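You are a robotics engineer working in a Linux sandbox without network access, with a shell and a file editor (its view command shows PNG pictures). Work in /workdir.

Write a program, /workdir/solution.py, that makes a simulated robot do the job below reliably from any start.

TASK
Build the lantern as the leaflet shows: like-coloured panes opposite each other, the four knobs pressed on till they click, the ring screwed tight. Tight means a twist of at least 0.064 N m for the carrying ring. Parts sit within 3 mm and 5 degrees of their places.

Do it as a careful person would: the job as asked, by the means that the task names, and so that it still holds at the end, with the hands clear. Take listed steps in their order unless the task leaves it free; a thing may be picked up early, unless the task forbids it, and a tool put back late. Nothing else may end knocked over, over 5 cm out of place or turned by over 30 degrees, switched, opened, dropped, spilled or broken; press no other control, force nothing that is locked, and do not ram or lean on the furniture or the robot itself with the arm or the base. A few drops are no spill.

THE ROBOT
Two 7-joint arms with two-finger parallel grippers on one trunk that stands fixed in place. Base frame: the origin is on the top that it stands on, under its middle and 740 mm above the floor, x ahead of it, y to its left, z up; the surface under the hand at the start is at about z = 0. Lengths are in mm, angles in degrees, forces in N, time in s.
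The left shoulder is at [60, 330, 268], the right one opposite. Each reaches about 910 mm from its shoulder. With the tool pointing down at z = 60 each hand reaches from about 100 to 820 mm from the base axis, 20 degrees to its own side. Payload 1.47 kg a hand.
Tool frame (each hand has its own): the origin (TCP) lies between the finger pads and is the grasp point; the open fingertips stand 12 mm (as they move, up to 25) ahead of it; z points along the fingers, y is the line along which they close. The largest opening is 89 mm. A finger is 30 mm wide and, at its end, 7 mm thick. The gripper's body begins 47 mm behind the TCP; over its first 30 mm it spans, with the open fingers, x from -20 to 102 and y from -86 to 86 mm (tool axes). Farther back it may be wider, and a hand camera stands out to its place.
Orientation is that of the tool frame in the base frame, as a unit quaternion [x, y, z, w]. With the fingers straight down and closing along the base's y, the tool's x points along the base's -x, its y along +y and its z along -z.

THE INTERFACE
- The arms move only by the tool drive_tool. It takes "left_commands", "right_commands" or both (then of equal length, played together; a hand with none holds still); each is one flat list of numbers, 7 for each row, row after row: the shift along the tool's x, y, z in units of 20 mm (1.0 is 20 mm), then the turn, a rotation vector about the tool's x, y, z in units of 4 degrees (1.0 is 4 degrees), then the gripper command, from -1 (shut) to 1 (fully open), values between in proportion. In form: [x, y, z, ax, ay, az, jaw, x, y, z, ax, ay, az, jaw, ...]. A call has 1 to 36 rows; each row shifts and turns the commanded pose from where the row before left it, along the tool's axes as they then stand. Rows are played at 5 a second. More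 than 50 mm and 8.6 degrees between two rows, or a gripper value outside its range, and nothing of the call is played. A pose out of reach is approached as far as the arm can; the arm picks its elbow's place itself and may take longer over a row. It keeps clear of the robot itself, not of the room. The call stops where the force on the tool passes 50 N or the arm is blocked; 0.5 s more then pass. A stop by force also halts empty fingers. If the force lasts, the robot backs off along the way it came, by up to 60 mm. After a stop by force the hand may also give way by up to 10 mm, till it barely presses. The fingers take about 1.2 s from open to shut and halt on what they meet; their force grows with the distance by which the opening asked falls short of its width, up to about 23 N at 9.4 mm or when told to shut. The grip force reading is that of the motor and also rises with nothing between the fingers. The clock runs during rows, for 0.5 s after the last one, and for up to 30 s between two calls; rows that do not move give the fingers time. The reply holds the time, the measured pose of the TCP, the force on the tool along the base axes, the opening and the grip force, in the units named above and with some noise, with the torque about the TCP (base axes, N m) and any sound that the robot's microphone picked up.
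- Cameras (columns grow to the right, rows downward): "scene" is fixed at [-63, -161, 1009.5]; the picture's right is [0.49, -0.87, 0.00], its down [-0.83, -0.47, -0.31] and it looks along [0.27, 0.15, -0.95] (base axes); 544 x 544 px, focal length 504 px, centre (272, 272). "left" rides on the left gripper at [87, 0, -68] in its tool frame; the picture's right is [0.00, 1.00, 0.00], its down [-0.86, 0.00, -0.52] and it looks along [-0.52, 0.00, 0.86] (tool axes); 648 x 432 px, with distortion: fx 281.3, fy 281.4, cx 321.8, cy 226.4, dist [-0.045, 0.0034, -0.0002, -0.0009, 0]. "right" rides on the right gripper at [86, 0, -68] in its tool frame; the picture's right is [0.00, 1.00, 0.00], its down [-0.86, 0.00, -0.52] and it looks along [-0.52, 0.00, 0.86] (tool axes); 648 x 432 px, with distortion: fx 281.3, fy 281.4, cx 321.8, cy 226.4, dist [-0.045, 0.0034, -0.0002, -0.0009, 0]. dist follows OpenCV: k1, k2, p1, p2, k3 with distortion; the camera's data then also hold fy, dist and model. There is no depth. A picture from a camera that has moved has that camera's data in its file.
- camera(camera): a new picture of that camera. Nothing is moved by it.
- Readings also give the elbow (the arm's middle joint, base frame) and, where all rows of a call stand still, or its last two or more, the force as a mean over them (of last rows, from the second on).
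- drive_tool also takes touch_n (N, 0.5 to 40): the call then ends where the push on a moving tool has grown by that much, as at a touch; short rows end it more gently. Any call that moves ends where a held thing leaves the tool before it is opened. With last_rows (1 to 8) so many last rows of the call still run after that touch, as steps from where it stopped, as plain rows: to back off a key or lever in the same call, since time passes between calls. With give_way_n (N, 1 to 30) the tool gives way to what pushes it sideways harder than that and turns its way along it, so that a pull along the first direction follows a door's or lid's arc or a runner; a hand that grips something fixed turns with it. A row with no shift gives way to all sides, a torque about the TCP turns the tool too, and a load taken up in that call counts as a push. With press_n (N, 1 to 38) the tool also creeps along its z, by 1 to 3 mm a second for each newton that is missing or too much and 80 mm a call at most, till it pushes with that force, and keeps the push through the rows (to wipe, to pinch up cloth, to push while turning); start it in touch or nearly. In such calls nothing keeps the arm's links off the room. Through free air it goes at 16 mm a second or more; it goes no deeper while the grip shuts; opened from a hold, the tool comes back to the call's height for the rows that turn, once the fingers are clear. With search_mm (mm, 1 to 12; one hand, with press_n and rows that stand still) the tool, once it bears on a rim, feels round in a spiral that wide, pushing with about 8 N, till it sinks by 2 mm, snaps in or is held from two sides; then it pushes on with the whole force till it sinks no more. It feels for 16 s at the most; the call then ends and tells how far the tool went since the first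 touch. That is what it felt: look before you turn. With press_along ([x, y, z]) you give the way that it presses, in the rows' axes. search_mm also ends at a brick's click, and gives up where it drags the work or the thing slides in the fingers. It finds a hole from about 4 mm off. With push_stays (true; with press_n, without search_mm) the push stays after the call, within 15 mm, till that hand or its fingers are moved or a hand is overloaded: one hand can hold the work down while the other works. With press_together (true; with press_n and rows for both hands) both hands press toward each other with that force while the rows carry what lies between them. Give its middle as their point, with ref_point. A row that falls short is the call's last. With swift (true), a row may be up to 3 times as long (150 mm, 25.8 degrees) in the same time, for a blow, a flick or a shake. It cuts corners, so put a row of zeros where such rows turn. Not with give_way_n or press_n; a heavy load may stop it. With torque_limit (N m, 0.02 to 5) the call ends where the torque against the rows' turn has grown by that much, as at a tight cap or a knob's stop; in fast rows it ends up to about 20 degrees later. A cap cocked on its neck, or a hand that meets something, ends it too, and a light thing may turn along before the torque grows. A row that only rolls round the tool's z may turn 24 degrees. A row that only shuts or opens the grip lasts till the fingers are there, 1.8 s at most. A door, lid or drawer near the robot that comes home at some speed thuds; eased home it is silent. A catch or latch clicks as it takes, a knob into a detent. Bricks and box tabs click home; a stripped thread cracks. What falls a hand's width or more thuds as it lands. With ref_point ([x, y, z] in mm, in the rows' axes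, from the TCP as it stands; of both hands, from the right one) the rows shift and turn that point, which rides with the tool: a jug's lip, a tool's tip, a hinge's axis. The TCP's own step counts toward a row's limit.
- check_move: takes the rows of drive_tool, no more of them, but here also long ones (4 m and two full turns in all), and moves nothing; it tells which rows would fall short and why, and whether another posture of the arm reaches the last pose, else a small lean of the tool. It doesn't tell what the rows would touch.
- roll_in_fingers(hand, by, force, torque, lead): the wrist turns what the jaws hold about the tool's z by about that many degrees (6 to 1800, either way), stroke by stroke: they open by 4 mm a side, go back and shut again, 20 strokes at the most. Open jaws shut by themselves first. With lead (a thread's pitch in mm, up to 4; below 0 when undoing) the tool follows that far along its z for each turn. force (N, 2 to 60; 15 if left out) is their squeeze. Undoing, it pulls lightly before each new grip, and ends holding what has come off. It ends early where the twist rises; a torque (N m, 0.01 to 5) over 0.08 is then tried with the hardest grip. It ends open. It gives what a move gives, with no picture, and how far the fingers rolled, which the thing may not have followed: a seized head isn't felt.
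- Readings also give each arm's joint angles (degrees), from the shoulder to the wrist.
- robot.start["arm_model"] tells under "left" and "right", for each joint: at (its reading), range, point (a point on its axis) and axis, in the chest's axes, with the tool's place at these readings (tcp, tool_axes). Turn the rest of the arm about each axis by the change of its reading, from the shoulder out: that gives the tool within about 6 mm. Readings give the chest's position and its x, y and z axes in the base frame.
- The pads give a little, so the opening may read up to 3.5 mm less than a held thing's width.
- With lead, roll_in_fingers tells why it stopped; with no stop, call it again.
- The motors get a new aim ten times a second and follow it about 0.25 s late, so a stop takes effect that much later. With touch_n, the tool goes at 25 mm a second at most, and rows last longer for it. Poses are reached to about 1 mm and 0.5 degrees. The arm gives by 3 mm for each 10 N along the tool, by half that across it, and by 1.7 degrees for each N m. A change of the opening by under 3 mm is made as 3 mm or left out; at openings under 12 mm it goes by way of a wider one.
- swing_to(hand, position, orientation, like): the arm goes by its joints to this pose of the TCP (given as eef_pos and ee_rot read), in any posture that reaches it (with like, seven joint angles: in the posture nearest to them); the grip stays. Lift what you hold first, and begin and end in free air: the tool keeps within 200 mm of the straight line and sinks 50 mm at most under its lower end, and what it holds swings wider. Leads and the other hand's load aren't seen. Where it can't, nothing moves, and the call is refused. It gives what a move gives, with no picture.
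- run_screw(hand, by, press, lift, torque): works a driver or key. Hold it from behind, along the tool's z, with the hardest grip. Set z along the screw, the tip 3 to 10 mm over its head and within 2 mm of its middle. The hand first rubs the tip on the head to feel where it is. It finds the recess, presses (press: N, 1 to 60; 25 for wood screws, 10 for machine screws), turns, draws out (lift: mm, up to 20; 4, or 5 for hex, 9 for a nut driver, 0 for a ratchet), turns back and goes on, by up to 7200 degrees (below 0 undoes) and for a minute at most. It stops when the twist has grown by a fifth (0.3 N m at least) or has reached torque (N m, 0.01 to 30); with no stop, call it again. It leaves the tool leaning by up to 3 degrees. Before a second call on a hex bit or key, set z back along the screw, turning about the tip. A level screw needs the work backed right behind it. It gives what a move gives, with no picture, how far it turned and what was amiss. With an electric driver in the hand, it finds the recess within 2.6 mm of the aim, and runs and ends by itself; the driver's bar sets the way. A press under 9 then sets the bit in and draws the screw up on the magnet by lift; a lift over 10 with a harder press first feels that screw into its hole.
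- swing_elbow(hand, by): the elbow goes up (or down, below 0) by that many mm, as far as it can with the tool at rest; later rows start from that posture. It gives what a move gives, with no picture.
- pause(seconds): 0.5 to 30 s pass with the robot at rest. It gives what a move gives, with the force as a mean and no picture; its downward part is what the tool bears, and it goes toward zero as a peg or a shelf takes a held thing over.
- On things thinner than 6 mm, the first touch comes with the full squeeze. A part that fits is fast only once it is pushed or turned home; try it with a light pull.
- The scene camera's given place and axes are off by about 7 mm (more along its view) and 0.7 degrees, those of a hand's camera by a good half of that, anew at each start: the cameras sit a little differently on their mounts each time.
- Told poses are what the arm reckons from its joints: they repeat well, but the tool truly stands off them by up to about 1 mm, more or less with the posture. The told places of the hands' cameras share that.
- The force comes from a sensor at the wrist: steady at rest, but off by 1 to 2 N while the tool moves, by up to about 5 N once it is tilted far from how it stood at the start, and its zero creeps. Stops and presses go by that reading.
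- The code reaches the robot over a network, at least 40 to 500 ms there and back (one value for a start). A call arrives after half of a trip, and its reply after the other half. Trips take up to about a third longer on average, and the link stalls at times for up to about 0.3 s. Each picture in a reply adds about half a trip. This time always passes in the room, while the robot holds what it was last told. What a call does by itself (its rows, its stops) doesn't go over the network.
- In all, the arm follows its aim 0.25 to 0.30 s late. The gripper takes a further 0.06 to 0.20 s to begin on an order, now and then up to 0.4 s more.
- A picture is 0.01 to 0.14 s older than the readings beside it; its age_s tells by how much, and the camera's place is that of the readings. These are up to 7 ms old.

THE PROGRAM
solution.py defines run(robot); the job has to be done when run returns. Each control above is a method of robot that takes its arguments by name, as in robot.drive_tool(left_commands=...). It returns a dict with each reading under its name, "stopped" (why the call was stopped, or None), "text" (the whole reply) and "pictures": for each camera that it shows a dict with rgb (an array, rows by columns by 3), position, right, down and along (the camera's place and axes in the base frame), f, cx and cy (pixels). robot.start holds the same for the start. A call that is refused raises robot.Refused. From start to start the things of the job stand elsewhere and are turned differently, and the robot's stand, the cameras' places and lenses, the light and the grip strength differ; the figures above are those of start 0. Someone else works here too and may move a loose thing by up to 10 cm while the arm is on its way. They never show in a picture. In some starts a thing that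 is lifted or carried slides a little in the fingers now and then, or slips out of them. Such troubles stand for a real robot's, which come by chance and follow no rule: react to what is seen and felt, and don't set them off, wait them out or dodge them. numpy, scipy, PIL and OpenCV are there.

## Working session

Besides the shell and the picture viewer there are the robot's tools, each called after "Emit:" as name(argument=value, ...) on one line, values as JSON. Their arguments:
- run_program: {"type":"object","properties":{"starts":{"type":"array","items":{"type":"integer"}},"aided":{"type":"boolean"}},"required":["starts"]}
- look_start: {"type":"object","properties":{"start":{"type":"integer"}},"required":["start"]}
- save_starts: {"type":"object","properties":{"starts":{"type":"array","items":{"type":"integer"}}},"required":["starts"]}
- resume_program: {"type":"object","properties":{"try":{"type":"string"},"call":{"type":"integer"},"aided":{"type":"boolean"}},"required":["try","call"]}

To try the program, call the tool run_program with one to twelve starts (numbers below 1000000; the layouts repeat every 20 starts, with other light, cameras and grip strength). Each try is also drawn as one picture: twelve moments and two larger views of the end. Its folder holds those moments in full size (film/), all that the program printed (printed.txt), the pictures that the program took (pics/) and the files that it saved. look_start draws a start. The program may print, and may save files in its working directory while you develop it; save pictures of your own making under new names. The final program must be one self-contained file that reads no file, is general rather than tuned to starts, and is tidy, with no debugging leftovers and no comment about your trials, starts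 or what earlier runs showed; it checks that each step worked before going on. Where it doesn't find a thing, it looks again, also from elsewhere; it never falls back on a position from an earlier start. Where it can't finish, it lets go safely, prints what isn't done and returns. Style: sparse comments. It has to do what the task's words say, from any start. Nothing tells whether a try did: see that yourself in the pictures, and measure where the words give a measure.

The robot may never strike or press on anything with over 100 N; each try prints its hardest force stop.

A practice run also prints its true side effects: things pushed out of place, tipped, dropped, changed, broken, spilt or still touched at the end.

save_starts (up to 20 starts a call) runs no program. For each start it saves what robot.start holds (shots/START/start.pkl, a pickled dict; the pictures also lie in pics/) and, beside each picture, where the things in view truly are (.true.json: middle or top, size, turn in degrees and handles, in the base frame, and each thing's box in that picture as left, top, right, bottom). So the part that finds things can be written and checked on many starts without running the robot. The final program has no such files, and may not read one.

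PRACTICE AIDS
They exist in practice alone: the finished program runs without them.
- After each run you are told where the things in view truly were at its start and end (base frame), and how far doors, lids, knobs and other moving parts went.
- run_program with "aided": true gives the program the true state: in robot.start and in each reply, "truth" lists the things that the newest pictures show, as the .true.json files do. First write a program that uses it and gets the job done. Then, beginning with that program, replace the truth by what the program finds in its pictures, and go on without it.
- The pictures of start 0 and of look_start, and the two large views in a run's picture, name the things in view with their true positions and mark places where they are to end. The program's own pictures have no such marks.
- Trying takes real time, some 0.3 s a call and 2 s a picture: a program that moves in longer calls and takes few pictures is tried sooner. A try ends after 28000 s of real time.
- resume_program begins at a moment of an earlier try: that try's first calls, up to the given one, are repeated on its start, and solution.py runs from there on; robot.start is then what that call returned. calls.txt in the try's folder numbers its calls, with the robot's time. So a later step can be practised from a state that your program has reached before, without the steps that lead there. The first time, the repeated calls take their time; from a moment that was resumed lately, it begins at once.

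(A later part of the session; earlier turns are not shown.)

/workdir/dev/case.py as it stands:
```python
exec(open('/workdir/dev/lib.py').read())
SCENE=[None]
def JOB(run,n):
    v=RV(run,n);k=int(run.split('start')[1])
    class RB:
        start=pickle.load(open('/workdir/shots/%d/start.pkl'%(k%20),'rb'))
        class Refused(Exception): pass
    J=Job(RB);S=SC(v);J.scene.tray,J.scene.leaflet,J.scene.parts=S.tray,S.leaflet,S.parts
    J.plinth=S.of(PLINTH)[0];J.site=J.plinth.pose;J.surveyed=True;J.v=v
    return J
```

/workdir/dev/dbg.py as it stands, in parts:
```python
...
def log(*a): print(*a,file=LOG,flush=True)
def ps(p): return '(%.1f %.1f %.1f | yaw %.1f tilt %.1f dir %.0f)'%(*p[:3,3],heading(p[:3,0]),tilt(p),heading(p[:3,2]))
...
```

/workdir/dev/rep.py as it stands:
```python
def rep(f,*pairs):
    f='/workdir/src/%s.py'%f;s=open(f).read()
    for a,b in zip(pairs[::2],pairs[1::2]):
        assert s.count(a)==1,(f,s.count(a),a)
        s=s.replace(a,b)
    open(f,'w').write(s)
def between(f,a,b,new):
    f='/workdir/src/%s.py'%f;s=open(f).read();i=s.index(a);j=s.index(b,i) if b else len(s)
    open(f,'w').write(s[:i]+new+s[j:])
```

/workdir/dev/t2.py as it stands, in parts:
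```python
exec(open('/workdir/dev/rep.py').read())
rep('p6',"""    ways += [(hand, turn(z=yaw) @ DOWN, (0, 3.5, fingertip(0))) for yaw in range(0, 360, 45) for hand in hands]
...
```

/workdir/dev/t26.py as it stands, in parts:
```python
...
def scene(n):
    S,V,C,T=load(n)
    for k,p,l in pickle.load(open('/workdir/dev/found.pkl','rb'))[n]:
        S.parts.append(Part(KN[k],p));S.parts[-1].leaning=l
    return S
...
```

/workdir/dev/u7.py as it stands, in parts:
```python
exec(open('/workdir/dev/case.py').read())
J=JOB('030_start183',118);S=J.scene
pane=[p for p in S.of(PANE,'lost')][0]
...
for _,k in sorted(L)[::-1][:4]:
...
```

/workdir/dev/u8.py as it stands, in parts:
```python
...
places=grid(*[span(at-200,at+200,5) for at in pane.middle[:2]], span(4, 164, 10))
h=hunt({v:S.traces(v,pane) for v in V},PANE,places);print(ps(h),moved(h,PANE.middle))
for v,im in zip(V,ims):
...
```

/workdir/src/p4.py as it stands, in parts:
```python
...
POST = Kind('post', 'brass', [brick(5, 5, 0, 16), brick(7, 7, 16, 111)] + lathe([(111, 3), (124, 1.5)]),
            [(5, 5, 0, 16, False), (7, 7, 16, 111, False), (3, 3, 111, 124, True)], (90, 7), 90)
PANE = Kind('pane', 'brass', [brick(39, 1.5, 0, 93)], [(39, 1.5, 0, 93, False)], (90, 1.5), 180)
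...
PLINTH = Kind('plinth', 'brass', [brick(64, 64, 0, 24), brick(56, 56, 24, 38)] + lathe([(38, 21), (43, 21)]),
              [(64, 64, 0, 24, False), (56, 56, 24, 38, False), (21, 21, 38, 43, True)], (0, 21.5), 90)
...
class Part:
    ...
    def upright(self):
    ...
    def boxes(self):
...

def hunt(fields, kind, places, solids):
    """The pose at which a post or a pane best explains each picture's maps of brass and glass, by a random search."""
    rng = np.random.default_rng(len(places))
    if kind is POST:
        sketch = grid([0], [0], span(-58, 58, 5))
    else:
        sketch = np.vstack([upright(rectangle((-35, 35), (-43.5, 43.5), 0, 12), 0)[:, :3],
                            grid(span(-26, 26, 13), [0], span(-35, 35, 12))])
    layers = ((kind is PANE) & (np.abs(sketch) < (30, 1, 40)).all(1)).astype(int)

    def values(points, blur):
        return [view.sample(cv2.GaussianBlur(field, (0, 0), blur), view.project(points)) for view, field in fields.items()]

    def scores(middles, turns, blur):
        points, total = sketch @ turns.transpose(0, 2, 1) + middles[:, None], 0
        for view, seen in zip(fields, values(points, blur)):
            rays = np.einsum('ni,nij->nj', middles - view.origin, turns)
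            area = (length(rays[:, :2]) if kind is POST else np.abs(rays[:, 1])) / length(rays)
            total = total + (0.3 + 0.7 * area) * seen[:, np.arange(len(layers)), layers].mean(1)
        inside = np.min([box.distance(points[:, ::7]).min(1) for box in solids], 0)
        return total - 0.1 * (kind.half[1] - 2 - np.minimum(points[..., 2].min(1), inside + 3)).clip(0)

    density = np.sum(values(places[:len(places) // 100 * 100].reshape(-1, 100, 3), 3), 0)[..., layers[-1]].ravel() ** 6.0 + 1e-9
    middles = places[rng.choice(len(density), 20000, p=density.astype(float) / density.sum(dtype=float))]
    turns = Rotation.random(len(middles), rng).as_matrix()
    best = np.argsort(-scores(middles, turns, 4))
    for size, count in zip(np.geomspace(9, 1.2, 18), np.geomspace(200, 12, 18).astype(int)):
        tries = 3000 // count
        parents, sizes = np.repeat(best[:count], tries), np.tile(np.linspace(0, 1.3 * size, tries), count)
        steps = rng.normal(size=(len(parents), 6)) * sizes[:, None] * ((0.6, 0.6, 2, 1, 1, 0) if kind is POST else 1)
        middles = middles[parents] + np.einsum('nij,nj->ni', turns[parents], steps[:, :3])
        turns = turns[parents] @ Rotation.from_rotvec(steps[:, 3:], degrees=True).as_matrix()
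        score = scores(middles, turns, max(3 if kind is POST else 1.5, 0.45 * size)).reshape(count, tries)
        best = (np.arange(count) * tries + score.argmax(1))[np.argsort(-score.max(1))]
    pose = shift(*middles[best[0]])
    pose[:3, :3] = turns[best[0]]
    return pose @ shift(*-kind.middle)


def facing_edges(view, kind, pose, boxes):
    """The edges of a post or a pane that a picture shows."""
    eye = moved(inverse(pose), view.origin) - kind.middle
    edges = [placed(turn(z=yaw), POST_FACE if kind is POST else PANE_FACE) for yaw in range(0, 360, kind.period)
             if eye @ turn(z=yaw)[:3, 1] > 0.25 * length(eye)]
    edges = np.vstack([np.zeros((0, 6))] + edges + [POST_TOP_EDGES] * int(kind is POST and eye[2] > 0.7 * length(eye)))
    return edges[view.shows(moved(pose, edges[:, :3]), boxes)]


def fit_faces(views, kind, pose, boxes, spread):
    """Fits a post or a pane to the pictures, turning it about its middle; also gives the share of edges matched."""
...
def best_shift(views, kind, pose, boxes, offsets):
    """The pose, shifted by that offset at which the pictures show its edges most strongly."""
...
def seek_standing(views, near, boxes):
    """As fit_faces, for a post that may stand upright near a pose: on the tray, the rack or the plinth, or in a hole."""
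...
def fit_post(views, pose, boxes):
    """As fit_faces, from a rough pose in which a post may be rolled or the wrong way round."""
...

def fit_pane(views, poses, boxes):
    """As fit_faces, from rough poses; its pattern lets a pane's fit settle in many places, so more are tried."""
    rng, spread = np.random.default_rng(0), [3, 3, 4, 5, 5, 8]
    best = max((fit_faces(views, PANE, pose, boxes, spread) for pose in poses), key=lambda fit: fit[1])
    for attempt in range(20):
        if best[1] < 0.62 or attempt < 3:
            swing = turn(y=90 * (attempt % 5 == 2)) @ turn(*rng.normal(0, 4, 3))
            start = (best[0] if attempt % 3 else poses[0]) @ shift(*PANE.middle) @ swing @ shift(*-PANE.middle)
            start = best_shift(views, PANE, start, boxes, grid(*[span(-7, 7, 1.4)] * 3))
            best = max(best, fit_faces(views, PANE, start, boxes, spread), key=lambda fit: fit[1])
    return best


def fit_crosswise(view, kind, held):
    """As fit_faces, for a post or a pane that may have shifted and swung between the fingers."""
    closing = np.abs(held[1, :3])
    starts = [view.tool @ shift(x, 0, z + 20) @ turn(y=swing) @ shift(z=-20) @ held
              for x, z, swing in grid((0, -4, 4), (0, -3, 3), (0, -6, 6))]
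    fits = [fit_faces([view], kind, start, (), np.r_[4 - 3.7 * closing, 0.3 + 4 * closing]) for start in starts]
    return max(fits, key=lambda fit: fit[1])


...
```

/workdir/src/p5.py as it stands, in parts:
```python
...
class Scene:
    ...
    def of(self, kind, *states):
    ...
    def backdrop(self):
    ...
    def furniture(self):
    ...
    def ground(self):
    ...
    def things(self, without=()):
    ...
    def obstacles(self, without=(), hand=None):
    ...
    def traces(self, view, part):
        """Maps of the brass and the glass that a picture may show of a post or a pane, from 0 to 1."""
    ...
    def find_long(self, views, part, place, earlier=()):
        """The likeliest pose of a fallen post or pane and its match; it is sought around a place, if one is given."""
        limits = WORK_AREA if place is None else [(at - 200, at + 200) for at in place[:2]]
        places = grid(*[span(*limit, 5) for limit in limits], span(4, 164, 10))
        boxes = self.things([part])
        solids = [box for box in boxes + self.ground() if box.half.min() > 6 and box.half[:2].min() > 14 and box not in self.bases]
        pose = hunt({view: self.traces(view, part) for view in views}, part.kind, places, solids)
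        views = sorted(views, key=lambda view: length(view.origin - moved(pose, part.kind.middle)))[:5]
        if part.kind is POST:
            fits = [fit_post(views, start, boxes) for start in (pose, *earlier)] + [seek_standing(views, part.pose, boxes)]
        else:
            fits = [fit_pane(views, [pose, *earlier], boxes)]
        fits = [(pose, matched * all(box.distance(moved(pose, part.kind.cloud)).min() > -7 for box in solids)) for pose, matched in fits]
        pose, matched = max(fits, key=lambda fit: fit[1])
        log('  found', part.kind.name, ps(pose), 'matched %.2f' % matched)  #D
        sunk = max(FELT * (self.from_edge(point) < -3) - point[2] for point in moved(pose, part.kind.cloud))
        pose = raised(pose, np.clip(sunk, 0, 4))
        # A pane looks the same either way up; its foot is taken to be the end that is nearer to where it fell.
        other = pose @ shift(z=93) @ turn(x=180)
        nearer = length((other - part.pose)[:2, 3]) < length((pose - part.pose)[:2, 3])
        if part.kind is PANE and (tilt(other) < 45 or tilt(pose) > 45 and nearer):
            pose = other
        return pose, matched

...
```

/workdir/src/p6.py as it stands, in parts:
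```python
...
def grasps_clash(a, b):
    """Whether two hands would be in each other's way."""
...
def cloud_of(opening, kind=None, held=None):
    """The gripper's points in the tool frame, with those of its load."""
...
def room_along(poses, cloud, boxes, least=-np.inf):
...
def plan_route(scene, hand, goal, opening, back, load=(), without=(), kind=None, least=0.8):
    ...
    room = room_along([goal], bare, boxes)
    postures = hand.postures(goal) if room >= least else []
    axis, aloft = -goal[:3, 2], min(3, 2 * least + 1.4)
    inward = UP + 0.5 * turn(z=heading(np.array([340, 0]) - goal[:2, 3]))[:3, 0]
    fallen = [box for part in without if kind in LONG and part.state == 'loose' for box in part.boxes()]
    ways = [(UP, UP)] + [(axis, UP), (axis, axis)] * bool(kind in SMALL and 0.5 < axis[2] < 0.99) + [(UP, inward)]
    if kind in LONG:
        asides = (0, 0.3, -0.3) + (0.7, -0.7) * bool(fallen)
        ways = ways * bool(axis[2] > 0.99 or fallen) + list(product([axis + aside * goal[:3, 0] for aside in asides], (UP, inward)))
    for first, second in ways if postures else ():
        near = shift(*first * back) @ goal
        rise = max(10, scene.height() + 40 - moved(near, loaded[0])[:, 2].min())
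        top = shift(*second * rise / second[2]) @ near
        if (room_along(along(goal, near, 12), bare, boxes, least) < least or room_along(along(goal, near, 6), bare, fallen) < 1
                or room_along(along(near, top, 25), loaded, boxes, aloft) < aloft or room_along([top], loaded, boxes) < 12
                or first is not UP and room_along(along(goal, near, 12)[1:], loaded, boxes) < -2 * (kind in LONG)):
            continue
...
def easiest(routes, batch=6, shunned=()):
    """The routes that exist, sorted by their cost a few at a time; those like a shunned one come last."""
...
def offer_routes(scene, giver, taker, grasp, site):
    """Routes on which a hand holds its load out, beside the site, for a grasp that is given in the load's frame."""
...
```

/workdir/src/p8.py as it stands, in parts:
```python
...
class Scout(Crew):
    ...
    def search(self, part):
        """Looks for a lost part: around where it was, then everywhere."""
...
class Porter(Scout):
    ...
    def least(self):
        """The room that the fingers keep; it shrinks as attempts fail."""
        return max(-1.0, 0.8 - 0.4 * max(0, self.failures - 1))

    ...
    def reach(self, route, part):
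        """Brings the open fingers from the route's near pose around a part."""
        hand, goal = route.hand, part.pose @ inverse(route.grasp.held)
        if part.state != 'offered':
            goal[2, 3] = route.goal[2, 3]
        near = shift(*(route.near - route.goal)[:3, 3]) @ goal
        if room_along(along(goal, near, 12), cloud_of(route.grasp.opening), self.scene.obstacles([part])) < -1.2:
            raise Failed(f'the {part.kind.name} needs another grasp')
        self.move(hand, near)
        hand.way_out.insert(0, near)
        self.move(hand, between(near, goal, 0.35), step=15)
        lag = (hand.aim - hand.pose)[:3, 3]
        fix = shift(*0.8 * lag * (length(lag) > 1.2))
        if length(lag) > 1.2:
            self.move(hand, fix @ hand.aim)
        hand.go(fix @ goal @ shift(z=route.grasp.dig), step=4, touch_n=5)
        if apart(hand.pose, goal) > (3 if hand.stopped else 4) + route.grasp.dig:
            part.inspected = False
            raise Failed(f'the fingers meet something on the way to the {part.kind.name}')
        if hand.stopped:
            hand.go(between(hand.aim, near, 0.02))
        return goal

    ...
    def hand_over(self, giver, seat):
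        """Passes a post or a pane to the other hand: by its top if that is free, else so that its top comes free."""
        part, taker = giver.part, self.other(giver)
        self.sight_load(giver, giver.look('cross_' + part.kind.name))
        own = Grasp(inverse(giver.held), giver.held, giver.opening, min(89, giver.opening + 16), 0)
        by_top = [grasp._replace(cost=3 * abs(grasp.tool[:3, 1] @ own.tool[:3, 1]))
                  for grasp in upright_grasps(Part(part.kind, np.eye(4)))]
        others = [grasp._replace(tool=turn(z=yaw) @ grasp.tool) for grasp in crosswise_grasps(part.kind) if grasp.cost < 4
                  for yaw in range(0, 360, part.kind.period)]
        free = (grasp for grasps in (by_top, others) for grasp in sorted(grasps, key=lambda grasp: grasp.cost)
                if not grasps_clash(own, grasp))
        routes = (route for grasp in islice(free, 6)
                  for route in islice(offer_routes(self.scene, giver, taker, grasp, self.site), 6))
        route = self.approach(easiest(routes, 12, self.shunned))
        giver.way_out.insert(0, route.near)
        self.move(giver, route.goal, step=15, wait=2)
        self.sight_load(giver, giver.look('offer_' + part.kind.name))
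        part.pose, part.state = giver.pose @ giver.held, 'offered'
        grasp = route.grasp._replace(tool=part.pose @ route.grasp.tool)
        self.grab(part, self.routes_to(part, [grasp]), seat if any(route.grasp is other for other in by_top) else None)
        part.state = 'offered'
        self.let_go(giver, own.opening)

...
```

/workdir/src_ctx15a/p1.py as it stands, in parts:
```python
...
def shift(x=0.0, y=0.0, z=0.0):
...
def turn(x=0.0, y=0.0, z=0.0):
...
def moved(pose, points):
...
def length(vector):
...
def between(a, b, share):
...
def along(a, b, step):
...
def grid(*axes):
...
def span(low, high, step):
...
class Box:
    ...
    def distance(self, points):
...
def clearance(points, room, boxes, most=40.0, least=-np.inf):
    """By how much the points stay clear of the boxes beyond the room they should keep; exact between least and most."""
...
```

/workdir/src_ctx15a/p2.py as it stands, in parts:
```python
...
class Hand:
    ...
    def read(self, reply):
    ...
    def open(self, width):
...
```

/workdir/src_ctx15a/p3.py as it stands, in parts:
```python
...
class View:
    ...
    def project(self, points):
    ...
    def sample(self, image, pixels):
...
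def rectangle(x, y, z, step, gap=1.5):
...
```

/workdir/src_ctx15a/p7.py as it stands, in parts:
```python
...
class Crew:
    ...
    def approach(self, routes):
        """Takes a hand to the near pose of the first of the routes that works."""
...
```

```bash
cd /workdir && cp -r src src_ctx16a && sed -i 's/PANE,places);print/PANE,places,S.ground());print/' dev/u8.py && time python3 dev/u8.py
```

```text
True
  found pane (320.4 -15.0 4.9 | yaw 0.7 tilt 85.4 dir -89) matched 0.00
0.6055555555555555
(317.3 -16.7 25.3 | yaw 0.9 tilt 97.2 dir -89) [317.97 -62.8   19.51]
real	0m18.319s
user	0m20.628s
sys	0m0.803s
```

View /workdir/pics/m.png

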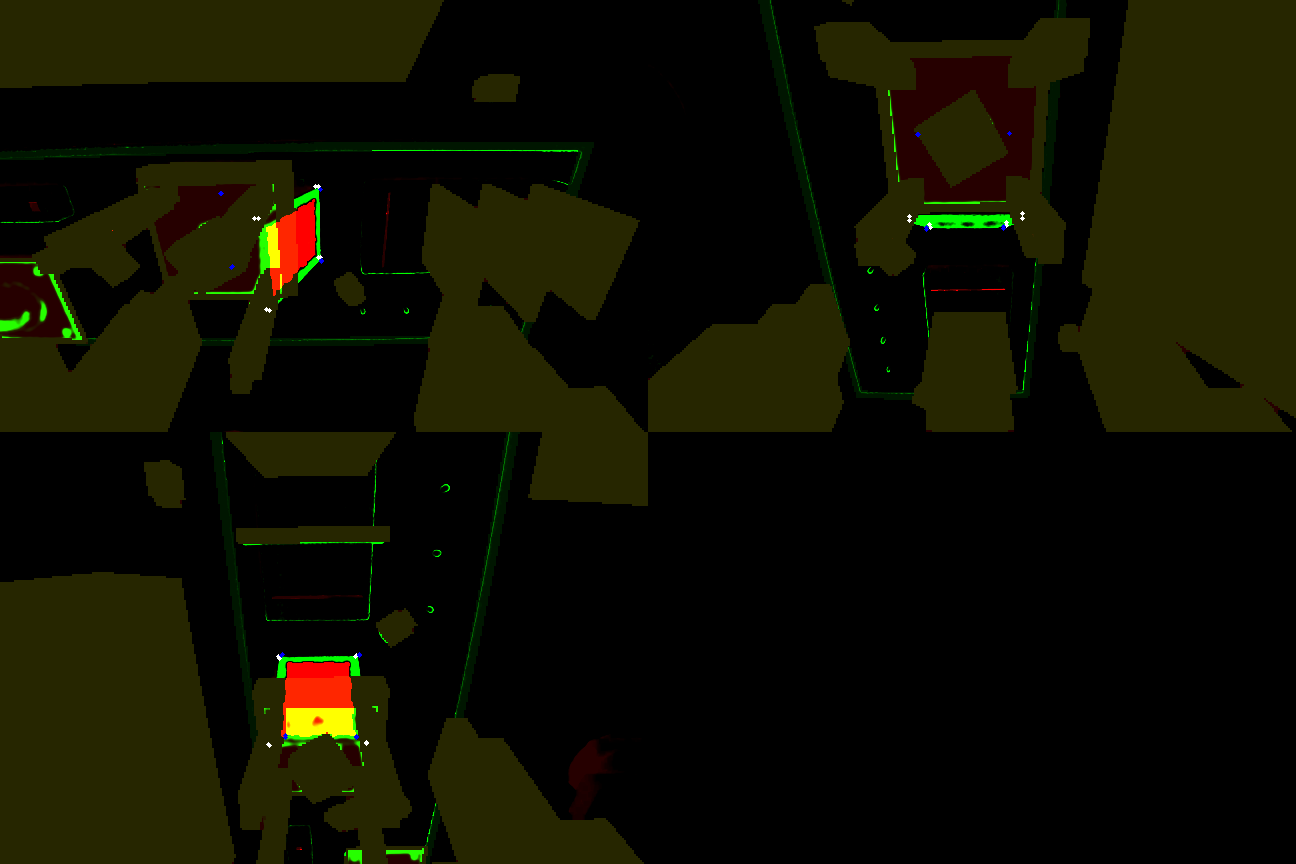

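```bash
cd /workdir && cat > /tmp/a.py <<'EOF'
exec(open('/workdir/dev/rep.py').read())
between('p4','def hunt(','def facing_edges(','''def hunt(fields, kind, places, solids):
    """Poses at which a post or a pane best explains each picture's maps of brass and glass, by a random search.

    For a pane there are three, the best first: one that stands, one that leans and one that lies.
    """
    rng = np.random.default_rng(len(places))
    if kind is POST:
        sketch = grid([0], [0], span(-58, 58, 5))
    else:
        sketch = np.vstack([upright(rectangle((-35, 35), (-43.5, 43.5), 0, 12), 0)[:, :3],
                            grid(span(-26, 26, 13), [0], span(-35, 35, 12))])
    layers = ((kind is PANE) & (np.abs(sketch) < (30, 1, 40)).all(1)).astype(int)

    def values(points, blur):
        return [view.sample(cv2.GaussianBlur(field, (0, 0), blur), view.project(points)) for view, field in fields.items()]

    def scores(middles, turns, blur):
        points, total = sketch @ turns.transpose(0, 2, 1) + middles[:, None], 0
        for view, seen in zip(fields, values(points, blur)):
            rays = np.einsum('ni,nij->nj', middles - view.origin, turns)
            area = (length(rays[:, :2]) if kind is POST else np.abs(rays[:, 1])) / length(rays)
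            total = total + (0.3 + 0.7 * area) * seen[:, np.arange(len(layers)), layers].mean(1)
        inside = np.min([box.distance(points[:, ::7]).min(1) for box in solids], 0)
        return total - 0.1 * (kind.half[1] - 2 - np.minimum(points[..., 2].min(1), inside + 3)).clip(0)

    def evolve(middles, turns, score, band):
        def within(turns):
            return (band[0] <= np.abs(turns[:, 2, 1])) & (np.abs(turns[:, 2, 1]) <= band[1])

        best = np.argsort(-score - 99 * within(turns))
        for size, count in zip(np.geomspace(9, 1.2, 18), np.geomspace(200, 12, 18).astype(int)):
            tries = 3000 // count
            parents, sizes = np.repeat(best[:count], tries), np.tile(np.linspace(0, 1.3 * size, tries), count)
            steps = rng.normal(size=(len(parents), 6)) * sizes[:, None] * ((0.6, 0.6, 2, 1, 1, 0) if kind is POST else 1)
            middles = middles[parents] + np.einsum('nij,nj->ni', turns[parents], steps[:, :3])
            turns = turns[parents] @ Rotation.from_rotvec(steps[:, 3:], degrees=True).as_matrix()
            score = scores(middles, turns, max(3 if kind is POST else 1.5, 0.45 * size)) - 99 * ~within(turns)
            score = score.reshape(count, tries)
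            best = (np.arange(count) * tries + score.argmax(1))[np.argsort(-score.max(1))]
        pose = shift(*middles[best[0]])
        pose[:3, :3] = turns[best[0]]
        return -score.max(), pose @ shift(*-kind.middle)

    density = np.sum(values(places[:len(places) // 100 * 100].reshape(-1, 100, 3), 3), 0)[..., layers[-1]].ravel() ** 6.0 + 1e-9
    middles = places[rng.choice(len(density), 20000, p=density.astype(float) / density.sum(dtype=float))]
    turns = Rotation.random(len(middles), rng).as_matrix()
    score, bands = scores(middles, turns, 4), [(0, 2)] if kind is POST else [(0, 0.2), (0.2, 0.7), (0.7, 2)]
    return [pose for _, pose in sorted((evolve(middles, turns, score, band) for band in bands), key=lambda found: found[0])]


''')
between('p5','''        boxes = self.things([part])
        solids''','''        pose, matched = max(fits''','''        boxes = self.things([part])
        solids = [box for box in boxes[len(self.furniture()):] + self.backdrop() + self.ground() if box.half.min() > 9]
        poses = hunt({view: self.traces(view, part) for view in views}, part.kind, places, solids)
        views = sorted(views, key=lambda view: length(view.origin - moved(poses[0], part.kind.middle)))[:5]
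        if part.kind is POST:
            fits = [fit_post(views, start, boxes) for start in (*poses, *earlier)] + [seek_standing(views, part.pose, boxes)]
        else:
            fits = [fit_pane(views, start, boxes) for start in (*poses, *earlier)]
        log('   fits', *['%s %.2f' % (ps(p), m) for p, m in fits])  #D
        fits = [(pose, matched * (clearance(moved(pose, part.kind.cloud), np.zeros(len(part.kind.cloud)), solids) > -8)
                 * all(box.distance(moved(pose, part.kind.middle)) > 0 for box in boxes)) for pose, matched in fits]
''')
between('p4','def fit_pane(','def fit_crosswise','''def fit_pane(views, pose, boxes):
    """As fit_faces, from a rough pose; its pattern lets a pane's fit settle in many places, so more are tried."""
    rng, spread = np.random.default_rng(0), [3, 3, 4, 5, 5, 8]
    best = fit_faces(views, PANE, pose, boxes, spread)
    for attempt in range(20):
        if best[1] < 0.62 or attempt < 3:
            swing = turn(y=90 * (attempt % 5 == 2)) @ turn(*rng.normal(0, 4, 3))
            start = (best[0] if attempt % 3 else pose) @ shift(*PANE.middle) @ swing @ shift(*-PANE.middle)
            start = best_shift(views, PANE, start, boxes, grid(*[span(-7, 7, 1.4)] * 3))
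            best = max(best, fit_faces(views, PANE, start, boxes, spread), key=lambda fit: fit[1])
    return best


''')
EOF
python3 /tmp/a.py; grep -n "def clearance" -A14 src/p1.py; grep -n "class Box" -A32 src/p1.py
(OMP_NUM_THREADS=1 timeout 560 python3 dev/u9.py 0 > /tmp/b0.txt 2>&1 &  OMP_NUM_THREADS=1 timeout 560 python3 dev/u9.py 1 > /tmp/b1.txt 2>&1 &) ; sleep 1
```

```text
179:def clearance(points, room, boxes, most=40.0, least=-np.inf):
180-    """By how much the points stay clear of the boxes beyond the room they should keep; exact between least and most."""
181-    bounds = np.r_[-points.T.max(1), points.T.min(1)] - room.max()
182-    gaps = (np.array([box.bounds for box in boxes]).reshape(-1, 6) + bounds).max(1)
183-    for index in np.argsort(gaps):
184-        if most < least or gaps[index] > max(most, 0):
185-            break
186-        most = min(most, (boxes[index].distance(points) - room).min())
187-    return most
188-
112:class Box:
113-    """A box in a frame, its upright edges rounded; a cylinder when fully rounded."""
114-
115-    def __init__(self, pose, x, y, z, rounding=0.0):
116-        limits = np.array([x, y, z], float)
117-        self.pose = pose @ shift(*limits.mean(1))
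118-        self.half = np.abs(limits[:, 1] - limits[:, 0]) / 2
119-        self.rounding = rounding
120-        extent = np.abs(pose[:3, :3]) @ self.half
121-        self.bounds = np.r_[self.pose[:3, 3] - extent, -self.pose[:3, 3] - extent]
122-
123-    def distance(self, points):
124-        out = np.abs((points - self.pose[:3, 3]) @ self.pose[:3, :3]) - self.half
125-        x, y, z = out[..., 0] + self.rounding, out[..., 1] + self.rounding, out[..., 2]
126-        side = np.hypot(x.clip(0), y.clip(0)) + np.maximum(x, y).clip(None, 0) - self.rounding
127-        return np.hypot(side.clip(0), z.clip(0)) + np.maximum(side, z).clip(None, 0)
128-
129-    def hides(self, origin, rays, margin, reach=np.inf):
130-        start = (origin - self.pose[:3, 3]) @ self.pose[:3, :3]
131-        rate = 1 / (rays @ self.pose[:3, :3] + 1e-9)
132-        middle, half = -start * rate, (self.half + margin) * np.abs(rate)
133-        return (middle + half).min(-1).clip(None, reach) > (middle - half).max(-1).clip(0)
134-
135-
136-def block(pose, half, low, high):
137-    return Box(pose, (-half, half), (-half, half), (low, high))
138-
139-
140-def cylinder(pose, radius, low, high):
141-    return Box(pose, (-radius, radius), (-radius, radius), (low, high), radius)
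142-
143-
144-# ---------------------------------------------------------------- the gripper
```

```bash
cd /workdir && pkill -f u9.py; cat > /tmp/a.py <<'EOF'
exec(open('/workdir/dev/rep.py').read())
rep('p5','''        solids = [box for box in boxes[len(self.furniture()):] + self.backdrop() + self.ground() if box.half.min() > 9]
''','''        solids = self.backdrop() + self.ground() + [box for plinth in self.of(PLINTH) for box in plinth.boxes()[:2]]
''')
EOF
python3 /tmp/a.py
(OMP_NUM_THREADS=1 timeout 900 python3 dev/u9.py 0 > /tmp/b0.txt 2>&1 &  OMP_NUM_THREADS=1 timeout 900 python3 dev/u9.py 1 > /tmp/b1.txt 2>&1 &) ; sleep 3; cat src/p2.py; grep -n "hand_over\|FAILED\|STEP" runs/030_start197/log.txt | tail -50 | cut -c1-150
```

```text
# ---------------------------------------------------------------- the arms

def flipped(joints):
    return abs(joints[4]) > 100 and joints[5] < 10


class Arm:
    """The kinematics of one arm, for many postures at once."""

    def __init__(self, model, chest):
        self.home, self.limits = np.array(model['at']), np.array(model['range'])
        self.points = np.array(model['point']) + chest
        self.axes = np.array(model['axis']) / length(model['axis'])[:, None]
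        self.tool = shift(*(model['tcp'] + chest))
        self.tool[:3, :3] = Rotation.from_matrix(np.array(model['tool_axes']).T).as_matrix()

    def forward(self, joints):
        """The tool's poses, and a point on each joint's axis with that axis."""
        joints = np.atleast_2d(joints)
        poses, points, axes = np.tile(np.eye(4), (len(joints), 1, 1)), [], []
        for point, axis, angles in zip(self.points, self.axes, np.radians(joints - self.home).T):
            points.append(poses[:, :3, :3] @ point + poses[:, :3, 3])
            axes.append(poses[:, :3, :3] @ axis)
            cross, angles = np.cross(np.eye(3), axis), angles[:, None, None]
            poses[:, :3, :3] = poses[:, :3, :3] @ (np.eye(3) + np.sin(angles) * cross + (1 - np.cos(angles)) * cross @ cross)
            poses[:, :3, 3] = points[-1] - poses[:, :3, :3] @ point
        return poses @ self.tool, np.stack(points, 1), np.stack(axes, 1)

    def strain(self, joints):
        """How awkward a posture is, and the slope of that."""
        low = np.maximum(0, self.limits[:, 0] + 25 - joints)
        high = np.maximum(0, joints - self.limits[:, 1] + 25)
        weights = np.array([0, 0.3, 1, 0, 0.1, 0, 0])
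        return (weights * joints ** 2 + 8 * low ** 2 + 8 * high ** 2).sum(-1) / 1e3, weights * joints + 8 * (high - low)

    def solve(self, pose, seeds, rounds=40):
        joints = np.array(np.atleast_2d(seeds), float)
        for left in range(rounds, 0, -1):
            poses, points, axes = self.forward(joints)
            twist = Rotation.from_matrix(pose[:3, :3] @ poses[:, :3, :3].transpose(0, 2, 1)).as_rotvec()
            error = np.c_[pose[:3, 3] - poses[:, :3, 3], 200 * twist]
            slopes = np.concatenate([np.cross(axes, poses[:, None, :3, 3] - points), 200 * axes], 2)
            undo = slopes @ np.linalg.inv(slopes.transpose(0, 2, 1) @ slopes + 50 * np.eye(6))
            change = np.degrees(undo @ error[..., None])
            if left > 6:
                ease = -0.25 * self.strain(joints)[1][..., None]
                change += np.clip(ease - undo @ slopes.transpose(0, 2, 1) @ ease, -60, 60)
            change = change[..., 0] * np.minimum(1, 20 / np.abs(change).max(1).clip(1e-9))
            joints = np.clip(joints + change, self.limits[:, 0] + 3, self.limits[:, 1] - 3)
        return joints[length(error) < 1]

    def postures(self, pose):
        """The distinct postures that reach a pose, the easiest first."""
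        swivel = heading(pose[:3, 3] - 215 * pose[:3, 2] - self.points[0]) * self.axes[0, 2]
        wrists = ((0, 50), (0, -30), (90, 60), (-90, 60), (150, 60), (-150, 60))
        joints = self.solve(pose, [(swivel, 0, 0, 120, *wrist, roll) for wrist in wrists for roll in (-120, 0, 120)])
        found = []
        for posture in joints[np.argsort(self.strain(joints)[0])]:
            if all(np.abs(posture - other).max() > 25 for other in found):
                found.append(posture)
        return found

    def balls(self, joints):
        """Balls that hold the forearm and the wrist in these postures: their middles and radii."""
        tools, points, axes = self.forward(joints)
        elbow, wrist, tail = points[:, 3], points[:, 5], tools[:, :3, 3] - 250 * tools[:, :3, 2]
        forearm = axes[:, 4] * ((elbow - wrist) * axes[:, 4]).sum(1, keepdims=True)
        middles = [elbow] + [wrist + forearm * share for share in span(1, 0, 0.2)]
        middles += [(wrist + tail) / 2, tail, tail + 40 * tools[:, :3, 2]]
        return np.vstack(middles), np.repeat([70, 65, 65, 68, 78, 84, 84, 68, 60, 54], len(tools))


class Hand:
    """One hand: its readings, the pose it was last told and what it holds."""

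    def __init__(self, robot, name):
        self.robot, self.name = robot, name
        self.side = 1 if name == 'left' else -1
        self.arm = Arm(robot.start['arm_model'][name], np.array(robot.start['chest position']))
        self.base = self.arm.points[0]
        self.lens = Lens()
        self.part = self.held = self.bound_for = None
        self.way_out, self.barred, self.known_postures, self.heard = [], [], {}, ''
        self.parked = self.may_flip = False
        self.parking = flat(250, 540 * self.side, 400, 60 * self.side) @ DOWN
        self.read(robot.start)
        self.aim = self.pose
        self.jaw = float(np.clip((self.opening - 43.9) / 44.9, -1, 1))

    def read(self, reply):
        self.pose = shift(*reply[self.name + '_eef_pos'])
        self.pose[:3, :3] = Rotation.from_quat(reply[self.name + '_ee_rot']).as_matrix()
        self.joints = np.array(reply[self.name + '_joint angles'])
        self.opening = reply[self.name + '_opening']
        self.force = np.array(reply[self.name + '_wrist_force'])
        self.torque = np.array(reply[self.name + '_ft_torque'])
        self.stopped = reply.get('stopped')
        self.leaning = 'blocked' in (self.stopped or '') or 'leant on' in reply.get('text', '')
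        self.heard += ' '.join(line for line in reply.get('text', '').splitlines() if line.startswith('heard'))
        self.reply = reply  #D

    def postures(self, pose):
        """Postures for this pose or one very like it."""
        key = tuple(np.round(np.r_[pose[:3, 3] / 14, pose[:3, :3].ravel() * 14]))
        if key not in self.known_postures:
            self.known_postures[key] = self.arm.postures(pose)
        return [joints for joints in self.known_postures[key] if self.may_flip or not flipped(joints)]

    def bars(self, goal, joints):
        """Whether a route like this one has proved impossible."""
        return any(np.abs(joints - route.joints).max() < 25 and alike(goal, route.goal) for route in self.barred)

    @property
    def roll(self):
        """The last joint's angle, counted about the tool's z."""
        return self.joints[6] * np.sign(self.arm.axes[6] @ self.arm.tool[:3, 2])

    @property
    def offering(self):
        return self.part is not None and self.part.state == 'offered'

    @property
    def slipping(self):
        """Whether a post or a pane has slid so far that it hangs by its very end."""
        return bool(self.bound_for) and self.part.kind in LONG and self.opening < UPRIGHT[self.part.kind][1] - 1

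    def boxes(self):
        return gripper_boxes(self.pose, self.opening) + [cylinder(shift(*middle), radius, -radius, radius)
                                                         for middle, radius in zip(*self.arm.balls(self.joints))]

    def effort(self, joints):
        return np.abs(joints - self.joints).max() / 100 + 1.5 * self.parked

    def rows(self, start, end, step, twist):
        change = rotation_between(start, end)
        count = int(np.ceil(max(1, apart(start, end) / step, length(change) / twist)))
        move = (end[:3, 3] - start[:3, 3]) / count / 20
        return [[*(move @ between(start, end, i / count)[:3, :3]), *(change / count / 4), self.jaw] for i in range(count)]

    def still(self, count):
        return [[0] * 6 + [self.jaw]] * count

    def drive(self, rows, **options):
        for first in range(0, len(rows), 36):
            commands = {self.name + '_commands': [float(value) for row in rows[first:first + 36] for value in row]}
            self.read(self.robot.drive_tool(**commands, **options))
            note(self, options)  #D
            if self.stopped:
                self.aim = self.pose
                break
        self.check_load()
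        if options and self.leaning:
            raise Failed(f'the {self.name} arm meets something')

    def check_load(self):
        part = self.part
        if part and (self.opening < 1.2 or 'held thing left' in (self.stopped or '')):
            self.read(self.robot.pause(seconds=2))
            if self.opening < 1.2:
                part.lose(self.pose @ self.held)
                self.part = None
            raise Failed(f'the {part.kind.name} slipped')

    def go(self, pose, step=30, twist=8, wait=0, **options):
        rows = self.rows(self.aim, pose, step, twist) + self.still(wait)
        self.aim = pose
        self.drive(rows, **options)

    def can_go(self, *poses):
        rows = [row for a, b in zip((self.aim,) + poses, poses) for row in self.rows(a, b, 120, 30)]
        reply = self.robot.check_move(**{self.name + '_commands': [float(value) for row in rows for value in row]})
        log('   check', reply['text']) if 'fall short' in reply['text'] else None  #D
        return self.name + ' hand would fall short' not in reply

    def grip(self, width):
        self.jaw = float(np.clip((width - 43.9) / 44.9, -1, 1)) if width else -1.0
        self.drive(self.still(1))

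    def open(self, width):
        if abs(self.opening - width) > 2:
            self.grip(width)

    def swing(self, joints, pose=None):
        pose, self.stopped = self.arm.forward(joints)[0][0] if pose is None else pose, None
        try:
            self.read(self.robot.swing_to(hand=self.name, position=pose[:3, 3].tolist(), like=joints.tolist(),
                                          orientation=Rotation.from_matrix(pose[:3, :3]).as_quat().tolist()))
        except self.robot.Refused as error:
            log('   refused', joints.round(), error)  #D
            return False
        self.aim = self.pose if self.stopped else pose
        note(self, {'swing': joints.round().tolist()})  #D
        self.check_load()
        return not self.stopped

    def look(self, tag=''):
        """A picture; the hand must be at rest and touch nothing."""
        reply = self.robot.camera(camera=self.name)
        view = View(reply['pictures'][self.name], self.lens, self.pose[:3, 3], self.opening)
        self.aim = view.tool
        keep(self, reply, view, tag)  #D
        return view


1:STEP survey @0
102:STEP plan @96
104:STEP tidy plinth @96
127:STEP put_down left @142
137:STEP tidy plinth @159
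166:STEP put_down right @185
174:STEP tidy plinth @185
175:STEP set_plinth @185
196:STEP tidy burner @185
197:STEP fetch burner @185
207:STEP fetch burner @185
221:STEP mount burner @185
240:STEP fetch post @185
254:STEP mount post @185
273:STEP fetch post @185
286:STEP mount post @185
305:STEP fetch post @185
318:STEP mount post @185
339:STEP fetch post @185
356:STEP mount post @413
382:STEP tidy pane @437
383:STEP fetch pane @437
396:FAILED the pane slipped 
397:STEP search pane @460
417:STEP fetch pane @491
428:STEP hand_over left pane @522
452:STEP separate right @554
456:STEP hand_over right pane @560
572:FAILED no hand can get there 
573:STEP hand_over right pane @560
595:STEP separate left @635
599:STEP hand_over left pane @647
687:FAILED no hand can get there 
688:STEP hand_over left pane @647
745:STEP separate right @701
749:STEP hand_over right pane @707
830:FAILED no hand can get there 
831:STEP hand_over right pane @707
853:STEP separate left @751
857:STEP hand_over left pane @762
949:STEP separate right @806
953:STEP hand_over right pane @811
975:STEP separate left @839
979:STEP hand_over left pane @850
1071:STEP separate right @892
1075:STEP hand_over right pane @898
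1154:FAILED no hand can get there 
1155:STEP hand_over right pane @898
```

```bash
cd /workdir && sed -n '417,460p;560,600p' runs/030_start197/log.txt | cut -c1-210; cat /tmp/b0.txt /tmp/b1.txt
```

```text
STEP fetch pane @491
 route left cost 25.3 (328.1 -184.4 85.2 | yaw -89.4 tilt 171.1 dir -92) [ 61.  15.   0.  96.   5.  62. -31.]
  510.5 l [ 327.9 -183.9  140.6] e [-0.2  0.5  0.4] F [0.  0.4 0.1] Tz -0.01 op 88.8 
  511.5 l [ 327.9 -184.   140.9] e [-0.2  0.4  0.7] F [0.1 0.3 0.3] Tz -0.01 op 88.8 
  512.7 l [ 327.6 -183.3  121.1] e [-0.5  1.1  0.2] F [0.2 0.3 0.4] Tz -0.01 op 88.8 
  513.6 l [ 328.5 -184.6  121.4] e [0.  0.7 0.6] F [0.3 0.2 0.3] Tz -0.01 op 88.8 
  516.2 l [ 327.5 -184.9   85.9] e [-1.   0.4  0.8] F [0.4 0.3 0.2] Tz -0.02 op 88.8 {'touch_n': 5}
  518.2 l [ 328.3 -185.2   86.4] e [-0.2  0.1  1.3] F [0.  1.1 2.8] Tz -0.01 op 78.0 
  519.2 l [ 328.3 -185.2   86.4] e [-0.2  0.1  1.3] F [0.  1.  2.8] Tz -0.01 op 78.0 
  521.0 l [ 327.3 -184.1  108. ] e [-1.   0.8  0.9] F [ 0.2  0.3 -0.6] Tz -0.01 op 78.0 
  522.5 l [ 327.9 -184.   141.4] e [-0.2  0.4  1.2] F [ 0.2  0.3 -0.5] Tz -0.02 op 78.0 
STEP hand_over left pane @522
  pic 053_cross_pane
  load pane [ 0.  0. -0.] [0. 0. 0.] q 0.00
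  held pane at [ 327.7 -186.4  121.6] tilt 36 dir -89 TRUE d [-0.3 -0.4  0.6] tilt 37 yaw 1.0
 route left cost 4.2 (427.7 16.6 236.9 | yaw 65.1 tilt 112.5 dir -115) [  5.  11.   0. 114.  60.  92.  51.]
  527.7 l [ 328.6 -184.1  255.3] e [0.5 0.3 0.4] F [ 0.   0.3 -0.5] Tz -0.01 op 78.0 
  530.8 l [455.1  75.5 274.6] e [ 0.1  0.3 -0.1] F [ 0.2 -0.2 -1.1] Tz -0.06 op 78.0 {'swing': [5.0, 11.0, 0.0, 114.0, 60.0, 92.0, 51.0]}
  532.2 l [454.5  75.1 263.8] e [-0.5 -0.1  0.1] F [ 0.4 -0.2 -0.9] Tz -0.07 op 78.0 
  534.4 l [427.8  16.7 236.5] e [ 0.1  0.1 -0.4] F [ 0.5 -0.1 -0.7] Tz -0.08 op 78.0 
  pic 054_offer_pane
  load pane [-0.  0. -0.] [-0.  0.  0.] q 0.00
  held pane at [420.1  -0.2 229.8] tilt 112 dir 65 TRUE d [ 0.1 -0.2 -0.2] tilt 114 yaw 155.0
 route right cost 5.4 (406.2 -30.1 243.4 | yaw 155.2 tilt 112.6 dir 65) [  1. -15.   0. 149. -90. -56. -39.]
  538.9 r [385.2 -76.5 331.8] e [ 0.3 -0.3  0.3] F [-0.8 -0.2 -0.6] Tz -0.05 op 32.4 {'swing': [1.0, -15.0, 0.0, 149.0, -90.0, -56.0, -39.0]}
  540.3 r [384.9 -76.5 331.6] e [ 0.  -0.3  0.1] F [-0.7 -0.3 -0.1] Tz -0.04 op 22.4 
  541.9 r [384.4 -76.2 264. ] e [-0.5  0.  -0.5] F [-0.8 -0.1 -0.4] Tz -0.06 op 22.4 
  542.9 r [384.5 -76.3 264.4] e [-0.4 -0.1 -0.1] F [-0.7  0.  -0.6] Tz -0.05 op 22.4 
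  544.1 r [392.3 -60.3 256.4] e [-0.  -0.2 -0.7] F [-0.7 -0.3 -0.6] Tz -0.03 op 22.4 
  546.7 r [406.3 -29.7 243.1] e [ 0.1  0.4 -0.3] F [-0.9 -0.2 -0.8] Tz -0.07 op 22.4 {'touch_n': 5}
  548.2 r [406.3 -29.8 243.2] e [ 0.1  0.3 -0.2] F [-0.6 -0.1  0. ] Tz -0.07 op 3.6 
  549.2 r [406.3 -29.8 243.1] e [ 0.1  0.3 -0.3] F [-0.5  0.3  0.2] Tz -0.09 op 3.6 
  550.6 l [427.9  16.7 236.4] e [ 0.1  0.3 -0.3] F [ 0.4 -0.1 -0.4] Tz -0.07 op 88.8 
  552.2 l [437.4  37.8 245.9] e [-0.1  0.4 -0.4] F [ 0.2 -0.2 -0.2] Tz -0.05 op 88.8 
  553.6 l [455.2  75.4 263.7] e [ 0.2  0.2 -0. ] F [ 0.3 -0.2 -0.2] Tz -0.05 op 88.8 
STEP separate right @554
  554.6 l [454.9  75.  274.5] e [-0.1 -0.2 -0.2] F [ 0.3 -0.1 -0.4] Tz -0.05 op 88.8 
  559.6 l [250.  539.5 400.2] e [ 0.  -0.5  0.2] F [0.4 0.3 0.1] Tz 0.0 op 88.8 {'swing': [-17.0, -38.0, -19.0, 120.0, -11.0, 97.0, -153.0]}
  561.0 r [384.4 -76.5 331.5] e [-0.5 -0.3  0. ] F [-1.  -0.4 -1. ] Tz -0.06 op 3.2 
STEP hand_over right pane @560
  pic 055_cross_pane
  load pane [-0. -0. -0.] [ 0. -0.  0.] q 0.00
  held pane at [398.5 -45.9 318.1] tilt 112 dir 65 TRUE d [0.5 1.1 0.1] tilt 113 yaw 155.0
 route right cost 9.0 (420.0 -35.6 229.9 | yaw 180.0 tilt 90.1 dir 90) [ -4.   2.  -0. 144.  87.  92. 124.]
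   refused [ 20. -30.  -0. 109.  -0. 101. -25.] it found no way there; nothing moved
   refused [ -17.  -38.  -19.  120.  -11.   97. -153.] it found no way there; nothing moved
   no flight [ 19.3 -30.1   0.2 109.4 -89.7 -55.9 -39.1] [ 14.  -27.   -5.2 170.8 117.7  68.9 150.1]
 route right cost 14.4 (435.0 -32.3 230.0 | yaw -155.0 tilt 90.0 dir 115) [ -19.   24.   19.  114.   66.  102. -168.]
   refused [  20.  -30.   -0.  109.  -12.   23. -103.] it found no way there; nothing moved
   refused [ 20. -30.  -0. 109.  -0. 101. -25.] it found no way there; nothing moved
  605.7 r [255.6   1.8 702.4] e [ 0.6 -0.1  0.4] F [-0.8 -0.3 -1.5] Tz -0.08 op 3.2 {'swing': [20.0, -30.0, -0.0, 109.0, -90.0, -56.0, -39.0]}
   refused [  20.  -30.   -0.  109.   66.  102. -168.] it found no way there; nothing moved
  607.0 r [255.6   1.8 702.4] e [ 0.6 -0.1  0.4] F [-0.5 -0.4 -1.5] Tz -0.03 op 3.2 {'swing': [20.0, -30.0, -0.0, 109.0, -90.0, -56.0, -39.0]}
   refused [ 20. -30.  -0. 109.  -0. 101. -25.] it found no way there; nothing moved
   refused [ -17.  -38.  -19.  120.  -11.   97. -153.] it found no way there; nothing moved
   no flight [ 19.3 -30.1   0.2 109.4 -89.7 -55.9 -39.1] [ -18.6   24.3   19.1  113.9   65.5  102.2 -167.8]
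FAILED no hand can get there 
STEP hand_over right pane @560
  pic 056_cross_pane
  load pane [-0.  0. -0.] [ 0. -0.  0.] q 0.00
  held pane at [264.1  36.1 706.4] tilt 84 dir 76 TRUE d [0.1 1.1 0.4] tilt 84 yaw 159.0
 route right cost 2.2 (409.2 -28.3 248.7 | yaw 180.0 tilt 121.9 dir 69) [   1.  -10.    1.  143. -102.  -54.  -68.]
  615.5 r [388.2 -83.9 296.9] e [ 0.4 -0.1  1.2] F [-1.1 -0.3 -1.2] Tz -0.08 op 3.2 {'swing': [1.0, -10.0, 1.0, 143.0, -102.0, -54.0, -68.0]}
  617.0 r [387.4 -83.6 285.9] e [-0.4  0.2  0.2] F [-0.8 -0.4 -1.2] Tz -0.03 op 3.2 
  619.2 r [409.5 -27.8 249.2] e [0.3 0.5 0.5] F [-0.7 -0.3 -1. ] Tz -0.03 op 3.2 
  pic 057_offer_pane
  load pane [ 0.  0. -0.] [-0. -0. -0.] q 0.00
  held pane at [420.3   0.3 230.8] tilt 122 dir 69 TRUE d [ 2.3 -1.7  2.8] tilt 123 yaw -178.0
 route left cost 5.1 (417.0 8.7 236.6 | yaw -123.2 tilt 122.0 dir -69) [   6.  -11.    2.  129. -110.  -53.   42.]
  624.6 l [400.1  52.4 358.5] e [-0.2  0.1  0.2] F [0.3 0.3 0.2] Tz -0.03 op 88.8 {'swing': [6.0, -11.0, 2.0, 129.0, -110.0, -53.0, 42.0]}
  626.6 l [400.6  52.5 265.6] e [ 0.3  0.2 -0.1] F [0.4 0.  0.3] Tz -0.05 op 88.8 
  627.6 l [400.6  52.3 265.8] e [0.3 0.  0.1] F [ 0.5 -0.1  0.3] Tz -0.06 op 88.8 
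  628.8 l [406.5  37.  255. ] e [ 0.4 -0.  -0.5] F [0.3 0.4 0.2] Tz -0.06 op 88.8 
  631.5 l [416.7   8.4 236.5] e [-0.3 -0.3 -0.1] F [0.4 0.3 0.4] Tz -0.08 op 88.8 {'touch_n': 5}
  633.7 l [415.8   8.7 235.9] e [-1.2 -0.  -0.7] F [-2.5  1.4  0.6] Tz -0.04 op 78.8 
  634.7 l [415.8   8.7 235.9] e [-1.2 -0.  -0.7] F [-2.4  1.3  0.7] Tz -0.05 op 78.8 
  636.7 r [409.1 -28.3 248.3] e [-0.3 -0.3 -1.1] F [-0.9 -0.4 -0.4] Tz -0.05 op 20.0 
  638.3 r [401.9 -48.  262.2] e [ 0.2 -0.1 -0.2] F [-0.7 -0.3 -0.7] Tz -0.03 op 20.0 
  639.7 r [387.6 -84.5 285. ] e [-0.2 -0.7 -0.7] F [-0.9  0.1 -0.7] Tz -0.07 op 20.0 
STEP separate left @635
  640.7 r [387.5 -84.2 295.6] e [-0.3 -0.4 -0.1] F [-0.7 -0.3 -0.9] Tz -0.04 op 20.0 
  645.3 r [ 249.6 -539.9  400.2] e [-0.4  0.1  0.2] F [-0.4 -0.2 -0.3] Tz 0.03 op 20.0 {'swing': [-17.0, -38.0, -19.0, 120.0, -11.0, 97.0, -153.0]}
  647.0 l [400.3  52.5 357.2] e [-0.   0.2 -1.1] F [ 0.6 -0.2 -0.6] Tz -0.07 op 78.4 
STEP hand_over left pane @647
  pic 058_cross_pane
```

```bash
cd /workdir && cat > /tmp/a.py <<'EOF'
exec(open('/workdir/dev/rep.py').read())
between('p8','''        free = (grasp for grasps in (by_top''','''        giver.way_out.insert(0, route.near)''','''
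        def routes(grasps):
            free = (grasp for grasp in sorted(grasps, key=lambda grasp: grasp.cost) if not grasps_clash(own, grasp))
            offers = (islice(offer_routes(self.scene, giver, taker, grasp, self.site), 6) for grasp in islice(free, 5))
            return easiest(chain.from_iterable(offers), 12, self.shunned)

        route = self.approach(chain(routes(by_top), routes(others)))
''')
rep('p6','''        ways = ways * bool(axis[2] > 0.99 or fallen)''','''        postures = [joints for joints in postures if joints[5] > -20 or axis[2] > 0.99 or hand.may_flip]
        ways = ways * bool(axis[2] > 0.99 or fallen)''')
rep('p8','''return max(-1.0, 0.8 - 0.4 * max(0, self.failures - 1))''','''return max(-4.0, 0.8 - 0.5 * max(0, self.failures - 1))''',
'''        if room_along(along(goal, near, 12), cloud_of(route.grasp.opening), self.scene.obstacles([part])) < -1.2:
''','''        room = room_along(along(goal, near, 12), cloud_of(route.grasp.opening), self.scene.obstacles([part]))
        if room < min(-1.2, self.least - 0.3):
''')
EOF
python3 /tmp/a.py; time python3 dev/u7.py;  cat /tmp/b0.txt /tmp/b1.txt
```

```text
(492.9 33.7 3.9 | yaw 85.0 tilt 76.6 dir 175) [447.84  37.64  14.68] (331.5 96.1 0.0 | yaw 0.2 tilt 0.0 dir -102) (508.2 172.3 0.0 | yaw 5.5 tilt 0.0 dir 132) (334.2 55.6 12.0 | yaw 0.9 tilt 0.0 dir 0)
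[('knob', array([ 306., -237.,   20.])), ('knob', array([170., 100.,   8.])), ('knob', array([250., 219.,  20.])), ('knob', array([ 407., -250.,   20.])), ('ring', array([410., 180.,  18.]))]
[]
0
   w78 o84 [-0.23  0.02 -0.97] dig 2.7 ['-3.1 box[378, 13, 98] pt[105, -20, -53]', '-3.1 box[378, 13, 98] pt[105, -20, -53]']
   w78 o89 [-0.23  0.02 -0.97] dig 2.7 ['-3.1 box[378, 13, 98] pt[105, -20, -53]', '-3.1 box[378, 13, 98] pt[105, -20, -53]']
   w78 o84 [-0.47  0.04 -0.88] dig 0.0 ['-0.3 box[332, 96, -4] pt[-5, -39, 16]', '-3.6 box[378, 13, 98] pt[105, -20, -53]', '0.5 box[332, 96, -4] pt[-9, -49, 14]', '-3.6 box[378, 13, 98] pt[105, -20, -53]']
   w78 o89 [-0.47  0.04 -0.88] dig 0.0 ['-0.3 box[332, 96, -4] pt[-5, -39, 16]', '-3.6 box[378, 13, 98] pt[105, -20, -53]', '-3.6 box[378, 13, 98] pt[105, -20, -53]']
181 50 pane err 3 m 0.60 [374.0, -62.0, 62.0] 5 21s
181 55 pane err 1 m 0.79 [317.0, 28.0, 26.0] 73 16s
183 52 pane err 1 m 0.83 [219.0, 67.0, 14.0] 90 18s
real	0m13.280s
user	0m7.909s
sys	0m0.063s
```

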